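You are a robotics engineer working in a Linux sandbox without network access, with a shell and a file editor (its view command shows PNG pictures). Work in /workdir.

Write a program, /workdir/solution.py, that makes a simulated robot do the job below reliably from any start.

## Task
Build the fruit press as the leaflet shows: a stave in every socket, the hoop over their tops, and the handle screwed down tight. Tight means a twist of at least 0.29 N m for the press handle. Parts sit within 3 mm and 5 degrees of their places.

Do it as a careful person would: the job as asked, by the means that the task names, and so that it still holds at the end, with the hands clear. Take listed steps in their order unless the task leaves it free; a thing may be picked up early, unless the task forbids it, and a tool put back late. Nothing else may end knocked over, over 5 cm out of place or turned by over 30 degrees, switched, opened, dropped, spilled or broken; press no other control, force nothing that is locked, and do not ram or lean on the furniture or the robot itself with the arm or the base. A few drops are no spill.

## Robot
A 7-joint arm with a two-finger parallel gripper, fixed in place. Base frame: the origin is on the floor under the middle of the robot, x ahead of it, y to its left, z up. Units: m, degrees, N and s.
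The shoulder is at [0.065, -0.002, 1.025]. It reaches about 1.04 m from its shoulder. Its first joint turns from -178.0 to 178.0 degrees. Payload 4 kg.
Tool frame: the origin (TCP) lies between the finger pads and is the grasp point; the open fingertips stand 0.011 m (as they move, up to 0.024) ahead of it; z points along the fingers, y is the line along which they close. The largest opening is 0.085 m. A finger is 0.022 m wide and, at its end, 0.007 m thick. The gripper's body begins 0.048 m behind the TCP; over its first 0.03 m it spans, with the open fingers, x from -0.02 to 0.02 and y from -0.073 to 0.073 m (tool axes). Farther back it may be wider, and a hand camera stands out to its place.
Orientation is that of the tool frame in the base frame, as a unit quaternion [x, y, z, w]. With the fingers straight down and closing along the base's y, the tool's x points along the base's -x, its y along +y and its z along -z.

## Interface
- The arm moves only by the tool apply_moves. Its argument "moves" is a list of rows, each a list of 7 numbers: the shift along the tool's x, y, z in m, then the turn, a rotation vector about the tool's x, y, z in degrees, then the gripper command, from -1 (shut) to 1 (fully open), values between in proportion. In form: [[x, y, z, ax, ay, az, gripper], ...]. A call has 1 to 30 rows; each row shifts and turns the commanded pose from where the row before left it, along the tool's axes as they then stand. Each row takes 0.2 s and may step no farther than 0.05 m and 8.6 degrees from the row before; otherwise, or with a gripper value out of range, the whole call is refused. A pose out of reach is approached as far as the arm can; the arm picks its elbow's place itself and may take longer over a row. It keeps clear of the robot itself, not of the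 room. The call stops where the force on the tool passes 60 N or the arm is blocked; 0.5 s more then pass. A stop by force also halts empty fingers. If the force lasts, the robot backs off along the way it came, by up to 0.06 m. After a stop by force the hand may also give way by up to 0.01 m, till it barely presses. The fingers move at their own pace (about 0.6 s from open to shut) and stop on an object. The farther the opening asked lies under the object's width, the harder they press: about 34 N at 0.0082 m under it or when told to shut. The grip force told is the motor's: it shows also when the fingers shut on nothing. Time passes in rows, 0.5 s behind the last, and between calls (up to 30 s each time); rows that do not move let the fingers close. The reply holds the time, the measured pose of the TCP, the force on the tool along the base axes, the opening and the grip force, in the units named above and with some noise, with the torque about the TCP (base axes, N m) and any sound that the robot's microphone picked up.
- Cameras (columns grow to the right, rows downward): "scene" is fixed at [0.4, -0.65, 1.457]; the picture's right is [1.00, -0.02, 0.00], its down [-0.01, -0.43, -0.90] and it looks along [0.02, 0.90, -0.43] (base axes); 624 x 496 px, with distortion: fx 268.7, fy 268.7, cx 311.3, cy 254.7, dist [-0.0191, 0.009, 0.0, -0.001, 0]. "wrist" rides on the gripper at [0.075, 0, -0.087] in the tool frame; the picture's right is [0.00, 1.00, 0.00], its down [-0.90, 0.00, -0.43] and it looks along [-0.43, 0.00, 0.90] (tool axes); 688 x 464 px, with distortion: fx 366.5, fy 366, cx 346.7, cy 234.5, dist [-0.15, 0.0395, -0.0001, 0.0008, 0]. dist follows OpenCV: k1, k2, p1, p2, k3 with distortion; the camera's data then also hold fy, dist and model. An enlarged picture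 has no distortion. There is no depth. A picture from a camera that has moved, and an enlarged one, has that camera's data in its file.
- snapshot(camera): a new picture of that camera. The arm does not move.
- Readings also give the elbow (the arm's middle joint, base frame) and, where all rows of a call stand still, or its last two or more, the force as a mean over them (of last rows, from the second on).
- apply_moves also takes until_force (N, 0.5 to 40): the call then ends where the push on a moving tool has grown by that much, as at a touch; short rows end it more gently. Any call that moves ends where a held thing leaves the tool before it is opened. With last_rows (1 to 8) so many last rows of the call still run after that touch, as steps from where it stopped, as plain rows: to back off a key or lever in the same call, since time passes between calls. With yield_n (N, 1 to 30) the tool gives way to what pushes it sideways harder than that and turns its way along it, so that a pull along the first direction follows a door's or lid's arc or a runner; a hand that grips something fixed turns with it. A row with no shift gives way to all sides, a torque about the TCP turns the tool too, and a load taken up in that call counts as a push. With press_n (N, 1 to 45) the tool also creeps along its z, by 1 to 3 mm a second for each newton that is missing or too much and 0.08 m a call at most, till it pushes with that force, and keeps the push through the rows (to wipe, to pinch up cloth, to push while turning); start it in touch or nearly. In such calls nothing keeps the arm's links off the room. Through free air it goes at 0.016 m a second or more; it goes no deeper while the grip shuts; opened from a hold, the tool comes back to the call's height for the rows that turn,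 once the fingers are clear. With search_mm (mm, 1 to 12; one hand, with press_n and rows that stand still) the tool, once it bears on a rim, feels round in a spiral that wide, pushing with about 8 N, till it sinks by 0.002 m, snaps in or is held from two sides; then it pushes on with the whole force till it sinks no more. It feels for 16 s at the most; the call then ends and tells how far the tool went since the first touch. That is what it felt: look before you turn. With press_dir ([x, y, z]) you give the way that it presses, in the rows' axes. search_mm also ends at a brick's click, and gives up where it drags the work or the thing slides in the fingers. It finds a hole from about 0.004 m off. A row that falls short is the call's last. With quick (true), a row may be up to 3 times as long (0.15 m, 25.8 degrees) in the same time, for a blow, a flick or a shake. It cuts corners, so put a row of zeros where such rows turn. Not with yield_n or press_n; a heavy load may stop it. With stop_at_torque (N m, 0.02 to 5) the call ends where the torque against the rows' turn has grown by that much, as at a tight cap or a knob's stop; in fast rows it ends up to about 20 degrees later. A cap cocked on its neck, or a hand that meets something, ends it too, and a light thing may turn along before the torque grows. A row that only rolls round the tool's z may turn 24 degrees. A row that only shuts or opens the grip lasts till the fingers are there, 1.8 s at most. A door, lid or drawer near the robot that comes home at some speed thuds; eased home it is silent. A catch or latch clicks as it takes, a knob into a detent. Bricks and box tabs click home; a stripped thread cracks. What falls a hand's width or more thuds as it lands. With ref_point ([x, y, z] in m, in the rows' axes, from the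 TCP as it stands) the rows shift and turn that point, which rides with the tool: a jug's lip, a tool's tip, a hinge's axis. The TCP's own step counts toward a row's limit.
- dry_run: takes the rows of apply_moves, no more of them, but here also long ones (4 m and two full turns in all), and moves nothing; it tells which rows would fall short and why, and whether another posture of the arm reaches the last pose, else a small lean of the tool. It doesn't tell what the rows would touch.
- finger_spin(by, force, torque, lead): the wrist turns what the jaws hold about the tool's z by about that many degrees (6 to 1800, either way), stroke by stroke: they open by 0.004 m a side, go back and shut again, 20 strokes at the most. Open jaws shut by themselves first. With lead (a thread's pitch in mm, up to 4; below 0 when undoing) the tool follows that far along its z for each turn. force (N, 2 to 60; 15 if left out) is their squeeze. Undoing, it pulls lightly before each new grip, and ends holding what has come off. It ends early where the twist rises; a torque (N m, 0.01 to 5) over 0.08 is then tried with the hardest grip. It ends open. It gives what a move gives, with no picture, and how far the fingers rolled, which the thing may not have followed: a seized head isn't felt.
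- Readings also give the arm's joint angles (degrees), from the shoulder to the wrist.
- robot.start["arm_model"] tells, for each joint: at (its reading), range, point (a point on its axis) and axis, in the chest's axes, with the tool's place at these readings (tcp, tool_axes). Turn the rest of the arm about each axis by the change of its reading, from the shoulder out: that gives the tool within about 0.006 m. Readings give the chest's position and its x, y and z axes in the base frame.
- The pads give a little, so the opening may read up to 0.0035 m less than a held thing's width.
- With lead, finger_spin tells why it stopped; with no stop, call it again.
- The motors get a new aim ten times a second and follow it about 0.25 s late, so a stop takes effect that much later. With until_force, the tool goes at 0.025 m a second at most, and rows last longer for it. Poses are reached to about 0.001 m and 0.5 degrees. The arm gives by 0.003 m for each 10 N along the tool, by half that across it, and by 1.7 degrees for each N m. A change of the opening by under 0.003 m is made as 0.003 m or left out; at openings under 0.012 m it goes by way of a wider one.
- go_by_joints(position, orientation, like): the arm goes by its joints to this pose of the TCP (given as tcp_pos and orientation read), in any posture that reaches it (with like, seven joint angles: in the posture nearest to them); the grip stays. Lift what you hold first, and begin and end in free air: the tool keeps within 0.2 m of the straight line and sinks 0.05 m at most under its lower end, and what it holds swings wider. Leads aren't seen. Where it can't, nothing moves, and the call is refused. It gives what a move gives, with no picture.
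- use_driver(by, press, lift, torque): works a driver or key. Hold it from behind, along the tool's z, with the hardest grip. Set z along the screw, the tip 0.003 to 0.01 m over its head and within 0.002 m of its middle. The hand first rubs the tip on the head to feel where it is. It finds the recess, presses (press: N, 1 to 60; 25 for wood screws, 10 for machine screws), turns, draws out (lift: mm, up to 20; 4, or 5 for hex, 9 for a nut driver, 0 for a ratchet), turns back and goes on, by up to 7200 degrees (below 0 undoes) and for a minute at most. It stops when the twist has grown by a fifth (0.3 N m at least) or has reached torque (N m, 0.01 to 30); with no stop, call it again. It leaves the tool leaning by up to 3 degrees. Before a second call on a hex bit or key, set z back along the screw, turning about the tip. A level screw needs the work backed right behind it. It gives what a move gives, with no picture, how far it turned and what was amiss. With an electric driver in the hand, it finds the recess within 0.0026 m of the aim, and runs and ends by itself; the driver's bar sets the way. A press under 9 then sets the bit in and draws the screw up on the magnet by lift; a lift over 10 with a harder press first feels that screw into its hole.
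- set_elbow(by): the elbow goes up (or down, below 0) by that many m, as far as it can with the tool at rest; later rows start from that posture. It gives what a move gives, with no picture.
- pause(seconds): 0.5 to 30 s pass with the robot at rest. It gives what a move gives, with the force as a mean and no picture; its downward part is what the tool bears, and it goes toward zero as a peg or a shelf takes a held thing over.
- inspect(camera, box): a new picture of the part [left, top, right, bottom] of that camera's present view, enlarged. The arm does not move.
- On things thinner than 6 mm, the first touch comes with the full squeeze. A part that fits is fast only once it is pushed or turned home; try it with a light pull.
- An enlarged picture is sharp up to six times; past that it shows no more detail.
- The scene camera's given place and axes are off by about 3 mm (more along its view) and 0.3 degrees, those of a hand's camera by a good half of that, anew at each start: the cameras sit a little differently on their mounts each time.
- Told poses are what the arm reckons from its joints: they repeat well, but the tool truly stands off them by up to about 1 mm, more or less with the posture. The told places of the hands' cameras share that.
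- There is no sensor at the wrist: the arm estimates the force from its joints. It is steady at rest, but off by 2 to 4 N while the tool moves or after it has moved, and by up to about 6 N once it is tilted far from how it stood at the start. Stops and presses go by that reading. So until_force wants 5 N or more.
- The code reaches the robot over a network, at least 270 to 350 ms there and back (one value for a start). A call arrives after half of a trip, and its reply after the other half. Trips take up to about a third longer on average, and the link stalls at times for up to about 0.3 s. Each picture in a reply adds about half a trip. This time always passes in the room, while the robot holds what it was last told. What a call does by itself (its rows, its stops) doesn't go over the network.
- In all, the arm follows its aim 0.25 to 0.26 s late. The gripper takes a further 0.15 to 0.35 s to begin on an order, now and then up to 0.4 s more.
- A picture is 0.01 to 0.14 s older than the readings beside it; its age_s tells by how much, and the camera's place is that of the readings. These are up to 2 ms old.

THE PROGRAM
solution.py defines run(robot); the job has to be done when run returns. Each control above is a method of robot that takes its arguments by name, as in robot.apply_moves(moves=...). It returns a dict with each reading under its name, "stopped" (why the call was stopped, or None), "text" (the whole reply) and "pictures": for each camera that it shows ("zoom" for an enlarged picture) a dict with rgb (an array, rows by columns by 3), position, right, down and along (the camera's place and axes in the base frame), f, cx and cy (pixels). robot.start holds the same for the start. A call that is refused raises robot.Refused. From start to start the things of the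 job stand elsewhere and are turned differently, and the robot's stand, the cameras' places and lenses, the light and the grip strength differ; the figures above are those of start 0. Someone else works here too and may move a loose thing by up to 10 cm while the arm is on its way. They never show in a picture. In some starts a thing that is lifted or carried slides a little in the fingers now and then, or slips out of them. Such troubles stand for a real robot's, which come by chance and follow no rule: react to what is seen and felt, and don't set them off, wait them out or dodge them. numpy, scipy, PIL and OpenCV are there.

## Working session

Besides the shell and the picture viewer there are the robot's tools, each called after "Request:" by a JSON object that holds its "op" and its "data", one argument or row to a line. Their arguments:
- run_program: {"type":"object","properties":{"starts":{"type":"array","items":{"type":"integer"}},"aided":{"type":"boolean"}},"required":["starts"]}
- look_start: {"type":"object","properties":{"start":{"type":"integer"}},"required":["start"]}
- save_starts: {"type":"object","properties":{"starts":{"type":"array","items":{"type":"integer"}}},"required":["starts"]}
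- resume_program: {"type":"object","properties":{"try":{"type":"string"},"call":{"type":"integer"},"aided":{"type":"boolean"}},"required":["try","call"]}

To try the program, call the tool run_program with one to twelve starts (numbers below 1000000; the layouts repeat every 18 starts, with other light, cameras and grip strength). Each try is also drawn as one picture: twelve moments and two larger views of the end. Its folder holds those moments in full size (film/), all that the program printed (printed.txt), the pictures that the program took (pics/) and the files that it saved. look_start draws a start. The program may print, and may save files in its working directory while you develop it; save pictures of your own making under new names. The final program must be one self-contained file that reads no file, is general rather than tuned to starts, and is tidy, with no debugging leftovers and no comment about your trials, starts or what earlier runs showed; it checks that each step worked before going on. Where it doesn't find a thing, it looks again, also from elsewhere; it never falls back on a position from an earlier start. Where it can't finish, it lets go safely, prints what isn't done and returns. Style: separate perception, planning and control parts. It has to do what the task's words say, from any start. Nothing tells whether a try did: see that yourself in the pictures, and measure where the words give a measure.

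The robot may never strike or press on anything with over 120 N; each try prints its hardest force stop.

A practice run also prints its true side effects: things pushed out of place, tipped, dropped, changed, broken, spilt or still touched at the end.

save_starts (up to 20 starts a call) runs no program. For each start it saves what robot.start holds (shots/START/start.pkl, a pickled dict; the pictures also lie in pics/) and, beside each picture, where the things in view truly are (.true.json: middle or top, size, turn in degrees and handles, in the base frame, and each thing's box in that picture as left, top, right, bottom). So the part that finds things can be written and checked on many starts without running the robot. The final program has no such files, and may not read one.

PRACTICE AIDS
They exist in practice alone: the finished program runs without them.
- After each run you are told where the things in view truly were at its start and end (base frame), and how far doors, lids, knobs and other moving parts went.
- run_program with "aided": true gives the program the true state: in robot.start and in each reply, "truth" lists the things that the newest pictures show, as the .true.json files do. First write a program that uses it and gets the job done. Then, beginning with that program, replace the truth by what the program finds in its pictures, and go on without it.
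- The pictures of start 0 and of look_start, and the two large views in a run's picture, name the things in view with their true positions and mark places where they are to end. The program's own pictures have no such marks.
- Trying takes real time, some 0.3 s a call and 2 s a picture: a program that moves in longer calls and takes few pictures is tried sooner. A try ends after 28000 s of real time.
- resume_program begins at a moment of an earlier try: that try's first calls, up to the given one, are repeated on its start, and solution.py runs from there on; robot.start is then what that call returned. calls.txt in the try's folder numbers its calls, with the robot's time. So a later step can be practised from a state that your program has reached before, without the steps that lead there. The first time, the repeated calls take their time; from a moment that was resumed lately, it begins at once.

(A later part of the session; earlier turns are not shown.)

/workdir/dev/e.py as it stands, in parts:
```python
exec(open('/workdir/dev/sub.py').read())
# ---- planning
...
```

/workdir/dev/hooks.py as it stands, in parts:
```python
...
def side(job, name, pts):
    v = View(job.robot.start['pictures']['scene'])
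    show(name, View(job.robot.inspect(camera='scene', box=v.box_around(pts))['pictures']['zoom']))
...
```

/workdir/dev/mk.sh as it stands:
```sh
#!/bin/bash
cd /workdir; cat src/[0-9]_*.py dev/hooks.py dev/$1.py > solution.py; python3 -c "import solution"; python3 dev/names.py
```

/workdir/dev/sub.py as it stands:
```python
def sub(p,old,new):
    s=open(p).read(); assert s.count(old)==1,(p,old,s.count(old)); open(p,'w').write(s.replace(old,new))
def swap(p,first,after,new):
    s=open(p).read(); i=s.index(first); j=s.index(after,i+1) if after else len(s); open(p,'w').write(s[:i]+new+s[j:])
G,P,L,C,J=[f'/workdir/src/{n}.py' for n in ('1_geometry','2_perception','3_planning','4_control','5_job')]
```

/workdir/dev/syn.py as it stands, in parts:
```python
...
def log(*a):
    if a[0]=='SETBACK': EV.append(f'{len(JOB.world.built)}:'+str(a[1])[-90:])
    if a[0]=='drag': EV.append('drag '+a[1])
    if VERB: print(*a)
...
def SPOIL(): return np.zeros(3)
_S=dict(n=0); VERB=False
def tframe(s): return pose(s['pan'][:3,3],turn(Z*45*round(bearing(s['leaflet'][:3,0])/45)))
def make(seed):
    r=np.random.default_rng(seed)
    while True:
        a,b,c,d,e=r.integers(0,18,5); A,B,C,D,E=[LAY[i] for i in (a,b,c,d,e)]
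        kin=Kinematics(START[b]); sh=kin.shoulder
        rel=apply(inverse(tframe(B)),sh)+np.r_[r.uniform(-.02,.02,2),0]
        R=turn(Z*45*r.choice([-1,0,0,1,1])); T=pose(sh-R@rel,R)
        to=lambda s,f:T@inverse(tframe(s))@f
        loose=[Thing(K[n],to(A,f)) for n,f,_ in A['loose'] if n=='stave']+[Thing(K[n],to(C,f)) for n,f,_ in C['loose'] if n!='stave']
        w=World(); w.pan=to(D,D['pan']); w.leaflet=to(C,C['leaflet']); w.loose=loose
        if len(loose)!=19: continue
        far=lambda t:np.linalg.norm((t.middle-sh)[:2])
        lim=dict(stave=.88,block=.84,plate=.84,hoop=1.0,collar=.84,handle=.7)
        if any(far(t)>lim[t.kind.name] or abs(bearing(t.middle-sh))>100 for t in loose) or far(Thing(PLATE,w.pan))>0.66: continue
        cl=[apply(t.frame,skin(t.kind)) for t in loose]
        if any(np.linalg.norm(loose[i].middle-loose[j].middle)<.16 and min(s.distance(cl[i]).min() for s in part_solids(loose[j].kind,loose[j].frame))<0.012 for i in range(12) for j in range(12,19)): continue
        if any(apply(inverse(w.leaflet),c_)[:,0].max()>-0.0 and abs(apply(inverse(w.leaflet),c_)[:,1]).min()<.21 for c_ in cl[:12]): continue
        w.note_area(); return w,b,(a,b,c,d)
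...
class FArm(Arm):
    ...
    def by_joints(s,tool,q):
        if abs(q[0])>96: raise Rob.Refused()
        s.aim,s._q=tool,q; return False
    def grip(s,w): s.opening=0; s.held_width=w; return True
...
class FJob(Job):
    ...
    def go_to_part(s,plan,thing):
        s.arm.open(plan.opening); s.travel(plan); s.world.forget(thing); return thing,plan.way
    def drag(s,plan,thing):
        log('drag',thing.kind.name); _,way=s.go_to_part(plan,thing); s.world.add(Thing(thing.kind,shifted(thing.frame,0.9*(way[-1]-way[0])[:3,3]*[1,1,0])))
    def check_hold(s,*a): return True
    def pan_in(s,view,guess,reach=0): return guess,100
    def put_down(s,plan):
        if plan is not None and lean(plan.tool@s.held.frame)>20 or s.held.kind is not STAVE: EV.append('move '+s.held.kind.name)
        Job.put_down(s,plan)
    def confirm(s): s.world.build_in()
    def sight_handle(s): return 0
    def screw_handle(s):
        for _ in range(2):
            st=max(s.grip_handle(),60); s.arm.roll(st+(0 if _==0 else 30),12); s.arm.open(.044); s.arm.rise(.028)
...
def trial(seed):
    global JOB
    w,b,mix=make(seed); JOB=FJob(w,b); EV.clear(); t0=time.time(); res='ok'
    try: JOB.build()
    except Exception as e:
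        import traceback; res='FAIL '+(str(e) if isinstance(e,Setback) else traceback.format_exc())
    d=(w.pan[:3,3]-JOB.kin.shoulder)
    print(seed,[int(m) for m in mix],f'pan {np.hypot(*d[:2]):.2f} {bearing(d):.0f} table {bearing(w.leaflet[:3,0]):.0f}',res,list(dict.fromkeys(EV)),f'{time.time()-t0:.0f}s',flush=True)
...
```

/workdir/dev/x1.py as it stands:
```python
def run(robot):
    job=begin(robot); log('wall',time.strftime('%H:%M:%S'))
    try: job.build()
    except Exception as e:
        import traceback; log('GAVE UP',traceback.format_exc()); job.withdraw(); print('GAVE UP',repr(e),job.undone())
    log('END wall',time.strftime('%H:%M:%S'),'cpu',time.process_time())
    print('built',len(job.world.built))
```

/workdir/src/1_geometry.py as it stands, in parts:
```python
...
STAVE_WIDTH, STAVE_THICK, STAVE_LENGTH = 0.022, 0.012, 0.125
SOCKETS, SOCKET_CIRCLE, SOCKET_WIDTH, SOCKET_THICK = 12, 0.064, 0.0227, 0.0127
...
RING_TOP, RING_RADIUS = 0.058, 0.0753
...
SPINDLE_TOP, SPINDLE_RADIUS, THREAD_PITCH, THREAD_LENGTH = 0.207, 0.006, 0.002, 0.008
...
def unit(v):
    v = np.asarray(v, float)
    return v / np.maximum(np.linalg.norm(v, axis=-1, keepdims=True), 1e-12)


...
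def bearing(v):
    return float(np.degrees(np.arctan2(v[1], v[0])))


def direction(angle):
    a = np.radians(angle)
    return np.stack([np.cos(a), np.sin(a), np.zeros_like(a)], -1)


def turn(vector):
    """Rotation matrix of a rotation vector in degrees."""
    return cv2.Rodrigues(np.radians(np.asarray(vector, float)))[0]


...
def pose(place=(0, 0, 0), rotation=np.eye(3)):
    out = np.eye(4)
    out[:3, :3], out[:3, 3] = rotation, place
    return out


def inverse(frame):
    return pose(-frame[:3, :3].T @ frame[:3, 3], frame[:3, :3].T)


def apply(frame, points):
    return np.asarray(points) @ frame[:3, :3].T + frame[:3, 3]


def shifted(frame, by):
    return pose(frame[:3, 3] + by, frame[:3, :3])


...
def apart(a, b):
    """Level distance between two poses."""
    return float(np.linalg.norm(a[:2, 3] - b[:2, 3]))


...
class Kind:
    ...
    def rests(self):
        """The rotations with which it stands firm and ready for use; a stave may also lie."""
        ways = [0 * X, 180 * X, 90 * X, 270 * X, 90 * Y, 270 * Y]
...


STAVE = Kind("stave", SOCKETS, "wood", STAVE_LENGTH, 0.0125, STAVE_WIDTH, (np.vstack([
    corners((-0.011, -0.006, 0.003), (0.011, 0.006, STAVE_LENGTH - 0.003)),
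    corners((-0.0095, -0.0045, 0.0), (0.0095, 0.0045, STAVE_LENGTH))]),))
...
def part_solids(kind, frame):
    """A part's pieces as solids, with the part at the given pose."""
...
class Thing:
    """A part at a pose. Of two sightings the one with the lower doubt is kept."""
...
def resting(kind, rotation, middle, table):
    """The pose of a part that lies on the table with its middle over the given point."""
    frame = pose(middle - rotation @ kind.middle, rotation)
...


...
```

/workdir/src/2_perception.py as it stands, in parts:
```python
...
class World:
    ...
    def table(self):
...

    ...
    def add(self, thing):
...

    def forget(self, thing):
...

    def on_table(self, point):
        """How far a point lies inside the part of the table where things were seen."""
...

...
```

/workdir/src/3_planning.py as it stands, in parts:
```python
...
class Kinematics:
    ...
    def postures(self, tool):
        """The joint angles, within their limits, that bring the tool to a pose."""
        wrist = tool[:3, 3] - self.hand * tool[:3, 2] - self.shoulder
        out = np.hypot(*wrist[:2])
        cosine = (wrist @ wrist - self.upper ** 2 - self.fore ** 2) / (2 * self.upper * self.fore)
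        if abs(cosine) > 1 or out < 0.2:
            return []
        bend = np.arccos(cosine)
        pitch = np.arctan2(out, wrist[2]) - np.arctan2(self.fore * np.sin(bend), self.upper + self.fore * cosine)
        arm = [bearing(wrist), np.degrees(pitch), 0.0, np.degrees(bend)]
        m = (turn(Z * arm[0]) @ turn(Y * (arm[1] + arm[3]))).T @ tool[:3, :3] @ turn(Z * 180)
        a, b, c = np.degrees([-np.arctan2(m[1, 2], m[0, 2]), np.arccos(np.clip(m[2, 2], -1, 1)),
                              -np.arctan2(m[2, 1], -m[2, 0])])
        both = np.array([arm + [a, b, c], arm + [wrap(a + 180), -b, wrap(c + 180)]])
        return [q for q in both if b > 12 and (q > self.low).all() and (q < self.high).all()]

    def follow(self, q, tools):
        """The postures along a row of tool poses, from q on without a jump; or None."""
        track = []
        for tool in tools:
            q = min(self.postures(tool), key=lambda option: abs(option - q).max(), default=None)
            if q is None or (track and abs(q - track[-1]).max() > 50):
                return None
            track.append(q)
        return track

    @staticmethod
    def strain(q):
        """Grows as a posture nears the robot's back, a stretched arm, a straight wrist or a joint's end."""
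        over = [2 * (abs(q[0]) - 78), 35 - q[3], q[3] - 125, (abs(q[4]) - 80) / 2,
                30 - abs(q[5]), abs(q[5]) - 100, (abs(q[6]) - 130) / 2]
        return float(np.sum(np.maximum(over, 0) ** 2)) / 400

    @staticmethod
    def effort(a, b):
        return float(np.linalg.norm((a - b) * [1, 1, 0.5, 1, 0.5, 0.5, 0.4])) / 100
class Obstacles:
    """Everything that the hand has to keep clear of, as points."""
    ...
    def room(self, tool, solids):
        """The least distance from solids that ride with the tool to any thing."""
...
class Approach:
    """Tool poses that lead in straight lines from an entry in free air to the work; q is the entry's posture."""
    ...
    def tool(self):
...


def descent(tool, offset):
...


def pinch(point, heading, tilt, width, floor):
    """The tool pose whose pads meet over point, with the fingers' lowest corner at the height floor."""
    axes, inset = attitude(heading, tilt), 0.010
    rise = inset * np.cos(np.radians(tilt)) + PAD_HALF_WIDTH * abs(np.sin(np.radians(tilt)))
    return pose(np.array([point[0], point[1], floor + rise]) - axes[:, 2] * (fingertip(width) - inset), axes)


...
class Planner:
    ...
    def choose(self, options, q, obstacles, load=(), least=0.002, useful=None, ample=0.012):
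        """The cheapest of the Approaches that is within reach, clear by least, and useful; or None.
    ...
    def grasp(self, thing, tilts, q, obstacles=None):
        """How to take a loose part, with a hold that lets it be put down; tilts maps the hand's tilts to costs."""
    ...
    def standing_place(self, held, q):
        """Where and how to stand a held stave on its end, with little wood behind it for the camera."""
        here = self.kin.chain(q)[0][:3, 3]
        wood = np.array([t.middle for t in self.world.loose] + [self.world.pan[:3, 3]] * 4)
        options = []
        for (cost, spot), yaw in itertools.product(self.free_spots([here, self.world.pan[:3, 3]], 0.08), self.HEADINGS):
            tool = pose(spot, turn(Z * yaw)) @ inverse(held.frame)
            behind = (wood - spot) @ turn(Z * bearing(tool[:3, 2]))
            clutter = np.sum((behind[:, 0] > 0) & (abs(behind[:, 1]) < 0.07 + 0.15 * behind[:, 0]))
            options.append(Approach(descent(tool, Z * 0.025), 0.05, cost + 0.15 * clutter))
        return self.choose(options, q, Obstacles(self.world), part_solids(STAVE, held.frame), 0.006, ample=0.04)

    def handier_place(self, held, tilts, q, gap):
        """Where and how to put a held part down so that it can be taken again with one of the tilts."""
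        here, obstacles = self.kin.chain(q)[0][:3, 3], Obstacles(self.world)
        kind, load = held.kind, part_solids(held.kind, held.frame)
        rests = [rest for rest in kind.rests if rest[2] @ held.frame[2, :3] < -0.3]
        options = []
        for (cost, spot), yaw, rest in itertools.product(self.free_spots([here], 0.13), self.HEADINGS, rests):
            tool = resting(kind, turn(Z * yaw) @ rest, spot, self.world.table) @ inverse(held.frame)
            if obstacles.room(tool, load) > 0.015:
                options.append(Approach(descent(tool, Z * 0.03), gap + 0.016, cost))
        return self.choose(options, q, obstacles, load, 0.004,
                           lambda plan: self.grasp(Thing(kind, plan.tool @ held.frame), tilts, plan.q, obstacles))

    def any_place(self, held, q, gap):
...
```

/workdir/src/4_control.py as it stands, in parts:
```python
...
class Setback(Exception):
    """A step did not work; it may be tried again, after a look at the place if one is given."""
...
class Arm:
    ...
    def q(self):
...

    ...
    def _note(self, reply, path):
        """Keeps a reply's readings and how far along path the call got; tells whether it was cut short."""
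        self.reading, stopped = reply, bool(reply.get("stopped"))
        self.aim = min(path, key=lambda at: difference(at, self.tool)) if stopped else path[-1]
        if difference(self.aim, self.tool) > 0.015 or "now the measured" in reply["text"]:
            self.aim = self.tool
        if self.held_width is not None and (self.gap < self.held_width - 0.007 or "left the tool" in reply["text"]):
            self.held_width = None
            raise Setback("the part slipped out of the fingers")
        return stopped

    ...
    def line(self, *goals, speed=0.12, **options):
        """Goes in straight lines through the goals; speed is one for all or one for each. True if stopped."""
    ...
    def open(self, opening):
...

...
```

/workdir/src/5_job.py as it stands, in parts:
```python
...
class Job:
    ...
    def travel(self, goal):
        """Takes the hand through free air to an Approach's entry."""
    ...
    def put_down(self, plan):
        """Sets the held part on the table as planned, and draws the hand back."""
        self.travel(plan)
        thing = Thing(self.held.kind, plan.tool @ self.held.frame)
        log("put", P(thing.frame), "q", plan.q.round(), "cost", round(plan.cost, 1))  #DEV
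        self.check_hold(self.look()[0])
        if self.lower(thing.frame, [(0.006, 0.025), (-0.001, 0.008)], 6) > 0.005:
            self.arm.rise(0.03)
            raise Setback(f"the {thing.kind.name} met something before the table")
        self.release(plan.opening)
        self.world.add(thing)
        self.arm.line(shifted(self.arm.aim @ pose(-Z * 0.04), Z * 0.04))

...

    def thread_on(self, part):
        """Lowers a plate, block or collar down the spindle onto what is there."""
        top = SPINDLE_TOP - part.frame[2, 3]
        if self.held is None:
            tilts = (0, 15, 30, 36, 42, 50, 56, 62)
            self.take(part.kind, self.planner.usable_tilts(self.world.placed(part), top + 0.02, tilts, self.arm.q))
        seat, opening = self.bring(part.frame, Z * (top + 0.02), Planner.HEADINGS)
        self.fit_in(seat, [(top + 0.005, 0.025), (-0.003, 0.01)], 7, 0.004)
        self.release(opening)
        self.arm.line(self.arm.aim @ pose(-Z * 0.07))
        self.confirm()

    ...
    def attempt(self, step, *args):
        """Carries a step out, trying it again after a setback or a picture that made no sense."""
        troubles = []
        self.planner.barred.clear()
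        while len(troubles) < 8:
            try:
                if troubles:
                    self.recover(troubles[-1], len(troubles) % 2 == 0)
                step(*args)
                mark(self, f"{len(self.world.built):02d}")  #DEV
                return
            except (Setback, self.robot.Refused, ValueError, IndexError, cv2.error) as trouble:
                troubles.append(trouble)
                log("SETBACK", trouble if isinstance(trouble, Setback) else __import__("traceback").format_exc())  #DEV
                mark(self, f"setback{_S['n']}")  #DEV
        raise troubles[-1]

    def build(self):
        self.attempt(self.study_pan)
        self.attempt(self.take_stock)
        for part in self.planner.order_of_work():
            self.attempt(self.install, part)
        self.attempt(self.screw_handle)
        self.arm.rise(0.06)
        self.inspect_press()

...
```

```bash
cd /workdir; cat > dev/ed.py <<'EOF'
exec(open('/workdir/dev/sub.py').read())
sub(L,'''        """The joint angles, within their limits, that bring the tool to a pose."""''',
'''        """The joint angles, within their limits and short of the camera's mast, that bring the tool to a pose."""''')
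sub(L,'''        m = (turn(Z * arm[0]) @ turn(Y * (arm[1] + arm[3]))).T''','''        if arm[0] > np.interp(arm[1], (15, 45), (90, 107)):
            return []
        m = (turn(Z * arm[0]) @ turn(Y * (arm[1] + arm[3]))).T''')
sub(L,'''def pinch(point,''','''def retreat(tool):
    """Where the hand goes when it has let go of something on the table."""
    return shifted(tool @ pose(-Z * 0.04), Z * 0.04)


def pinch(point,''')
sub(L,'''        return self.choose(options, q, Obstacles(self.world), part_solids(STAVE, held.frame), 0.006, ample=0.04)
''','''        return self.choose(options, q, Obstacles(self.world), part_solids(STAVE, held.frame), 0.006, self.can_leave, 0.04)

    def can_leave(self, plan):
        return self.kin.follow(plan.q, [plan.tool, retreat(plan.tool)])
''')
sub(L,'''        return self.choose(options, q, obstacles, load, 0.004,
                           lambda plan: self.grasp(Thing(kind, plan.tool @ held.frame), tilts, plan.q, obstacles))
''','''
        def useful(plan):
            return self.can_leave(plan) and self.grasp(Thing(kind, plan.tool @ held.frame), tilts, plan.q, obstacles)

        return self.choose(options, q, obstacles, load, 0.004, useful)
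''')
sub(L,'''    @staticmethod
    def _top_points(thing):''','''    def pan_pull(self):
        """The shift that brings the pan's farthest socket within reach of the upright hand; None if it is so."""
        wrist = self.world.pan[:3, 3] + Z * (RING_TOP + STAVE_LENGTH + 0.01 + self.kin.hand) - self.kin.shoulder
        beyond = np.hypot(*wrist[:2]) + SOCKET_CIRCLE - np.sqrt((self.kin.upper + self.kin.fore) ** 2 - wrist[2] ** 2)
        beyond += FURTHER  #DEV
        return -unit(wrist * [1, 1, 0]) * min(beyond + 0.012, 0.04) if beyond > 0.005 else None

    def spindle_grasp(self, q):
        """How to take the bare spindle low down, from the side."""
        tools = [pinch(self.world.pan[:3, 3], heading, tilt, 2 * SPINDLE_RADIUS, self.world.table + RING_TOP + 0.008)
                 for heading in self.HEADINGS for tilt in (45, 55)]
        return self.choose([Approach(descent(tool, -0.07 * tool[:3, 2]), 0.04, 0.0) for tool in tools], q,
                           Obstacles(self.world))

    @staticmethod
    def _top_points(thing):''')
s=open(J).read(); assert s.count('self.arm.line(shifted(self.arm.aim @ pose(-Z * 0.04), Z * 0.04))')==2
open(J,'w').write(s.replace('self.arm.line(shifted(self.arm.aim @ pose(-Z * 0.04), Z * 0.04))','self.arm.line(retreat(self.arm.aim))'))
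sub(J,'''    def thread_on(self, part):''','''    def draw_pan_near(self, pull):
        """Slides the empty pan toward the robot by its spindle."""
        arm = self.arm
        plan = self.planner.spindle_grasp(arm.q)
        arm.open(0.04)
        self.travel(plan)
        gripped = not arm.line(plan.tool, speed=0.025, until_force=8) and arm.grip(2 * SPINDLE_RADIUS)
        if gripped:
            arm.line(shifted(plan.tool, pull), speed=0.015, until_force=25)
        log("pulled", gripped, pull * 1000, (arm.tool - plan.tool)[:3, 3] * 1000, arm.force)  #DEV
        arm.open(plan.opening)
        arm.line(arm.aim @ pose(-Z * 0.07))
        if not gripped:
            raise Setback("the fingers missed the spindle")
        self.world.pan = shifted(self.world.pan, pull)

    def thread_on(self, part):''')
sub(J,'''        self.attempt(self.take_stock)
        for part''','''        pull = self.planner.pan_pull()
        if pull is not None:
            self.attempt(self.draw_pan_near, pull)
            self.attempt(self.study_pan)
        self.attempt(self.take_stock)
        for part''')
sub(J,'''                troubles.append(trouble)
''','''                troubles.append(trouble)
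                print(f"Setback: {trouble}.")
''')
sub(C,'''raise Setback("the part slipped out of the fingers")''','''raise Setback("a part slipped out of the fingers")''')
sub('/workdir/dev/syn.py','if abs(q[0])>96:','if q[0]>np.interp(q[1],(0,20,39,50),(88,93,105,109)):')
sub('/workdir/dev/syn.py','_S=dict(n=0)','FURTHER=0; _S=dict(n=0)')
sub('/workdir/dev/syn.py','>0.66: continue','>0.675: continue')
open('/workdir/dev/hooks.py','a').write('FURTHER=0\n')
EOF
python3 dev/ed.py; cat > dev/t.py <<'EOF'
import sys; A=sys.argv[1:]; sys.argv=sys.argv[:1]
exec(open('/workdir/dev/syn.py').read())
for s in A: trial(int(s))
EOF
python3 dev/t.py 2 7 9 11 12 15 28 42 > /tmp/a.txt 2>&1 & python3 dev/t.py 45 51 56 61 65 69 71 79 81 > /tmp/b.txt 2>&1; wait; cat /tmp/a.txt /tmp/b.txt | cut -c1-250
```

```text
2 [15, 4, 1, 5] pan 0.58 47 table 32 ok ['move stave'] 30s
7 [5, 15, 16, 0] pan 0.54 50 table 35 ok ['move stave'] 36s
9 [16, 16, 16, 15] pan 0.61 47 table 35 ok ['drag stave'] 35s
11 [2, 2, 14, 8] pan 0.55 48 table 47 ok [] 29s
12 [11, 4, 17, 17] pan 0.58 -42 table -41 ok ['move stave'] 38s
15 [16, 12, 12, 14] pan 0.63 -1 table 8 ok ['move stave'] 34s
28 [11, 15, 3, 15] pan 0.57 51 table 50 ok ['move stave'] 38s
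42 [1, 13, 11, 7] pan 0.61 46 table 49 ok [] 28s
45 [16, 10, 13, 9] pan 0.51 49 table 51 ok ['drag stave'] 28s
51 [15, 3, 7, 14] pan 0.59 46 table 47 ok ['drag stave'] 33s
56 [6, 13, 7, 0] pan 0.61 45 table 47 ok [] 26s
61 [14, 17, 12, 17] pan 0.58 40 table 53 ok [] 25s
Setback: no clear way was found.
65 [3, 0, 10, 9] pan 0.63 -14 table 2 ok ['5:no clear way was found', 'move stave'] 40s
69 [0, 10, 12, 9] pan 0.52 49 table 53 ok ['move stave'] 27s
71 [17, 4, 8, 9] pan 0.56 49 table 42 ok ['move stave'] 31s
79 [1, 16, 15, 1] pan 0.61 48 table 43 ok [] 29s
81 [1, 7, 0, 3] pan 0.59 40 table 51 ok [] 24s
```

```bash
cd /workdir; cat > dev/ed.py <<'EOF'
exec(open('/workdir/dev/sub.py').read())
S='/workdir/dev/syn.py'
sub(S,'''        s.arm.open(plan.opening); s.travel(plan); s.world.forget(thing); return thing,plan.way
''','''        s.arm.open(plan.opening); s.travel(plan); s.world.forget(thing)
        if RNG.random()<(0.05 if thing.kind is STAVE else 0.25):
            w=s.world; ob=Obstacles(w)
            for _ in range(50):
                m=thing.middle+direction(RNG.uniform(0,360))*RNG.uniform(0.03,0.1 if thing.kind is not STAVE else 0.16)
                rest=thing.kind.rests[2 if thing.kind is STAVE else 0]
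                t=Thing(thing.kind,resting(thing.kind,turn(Z*RNG.uniform(0,360))@rest,m,w.table))
                lx=apply(inverse(w.leaflet),m)
                if ob.room(pose(),part_solids(t.kind,t.frame))>0.004 and w.on_table(m)>-0.07 and apart(pose(m),w.pan)>0.11 and (lx[0]<0 or abs(lx[1])>.23):
                    w.add(t); LASTMOVE[t.kind.name]=(round(float(np.linalg.norm((m-s.kin.shoulder)[:2])),2),round(bearing(m-s.kin.shoulder)),round(apart(pose(m),w.pan),2),lx[:2].round(2)); raise Setback('moved')
        return thing,plan.way
''')
sub(S,"    if a[0]=='SETBACK':","    if a[0]=='SETBACK' and str(a[1])!='moved':")
sub(S,"    global JOB\n","    global JOB,RNG\n    RNG=np.random.default_rng(seed); LASTMOVE.clear()\n")
sub(S,"EV=[]","EV=[]; LASTMOVE={}\n_print=print\ndef print(*a,**k):\n    if not str(a[0]).startswith('Setback:'): _print(*a,**k)")
sub(S,"else traceback.format_exc())","else traceback.format_exc())+str(LASTMOVE)")
EOF
python3 dev/ed.py; (echo "FURTHER=0.04"; cat dev/x1.py) > dev/x4.py; bash dev/mk.sh x4; nohup nice -n 19 python3 dev/syn.py 100 180 > /tmp/syn_c.txt 2>&1 &
```

```text
(no output)
```

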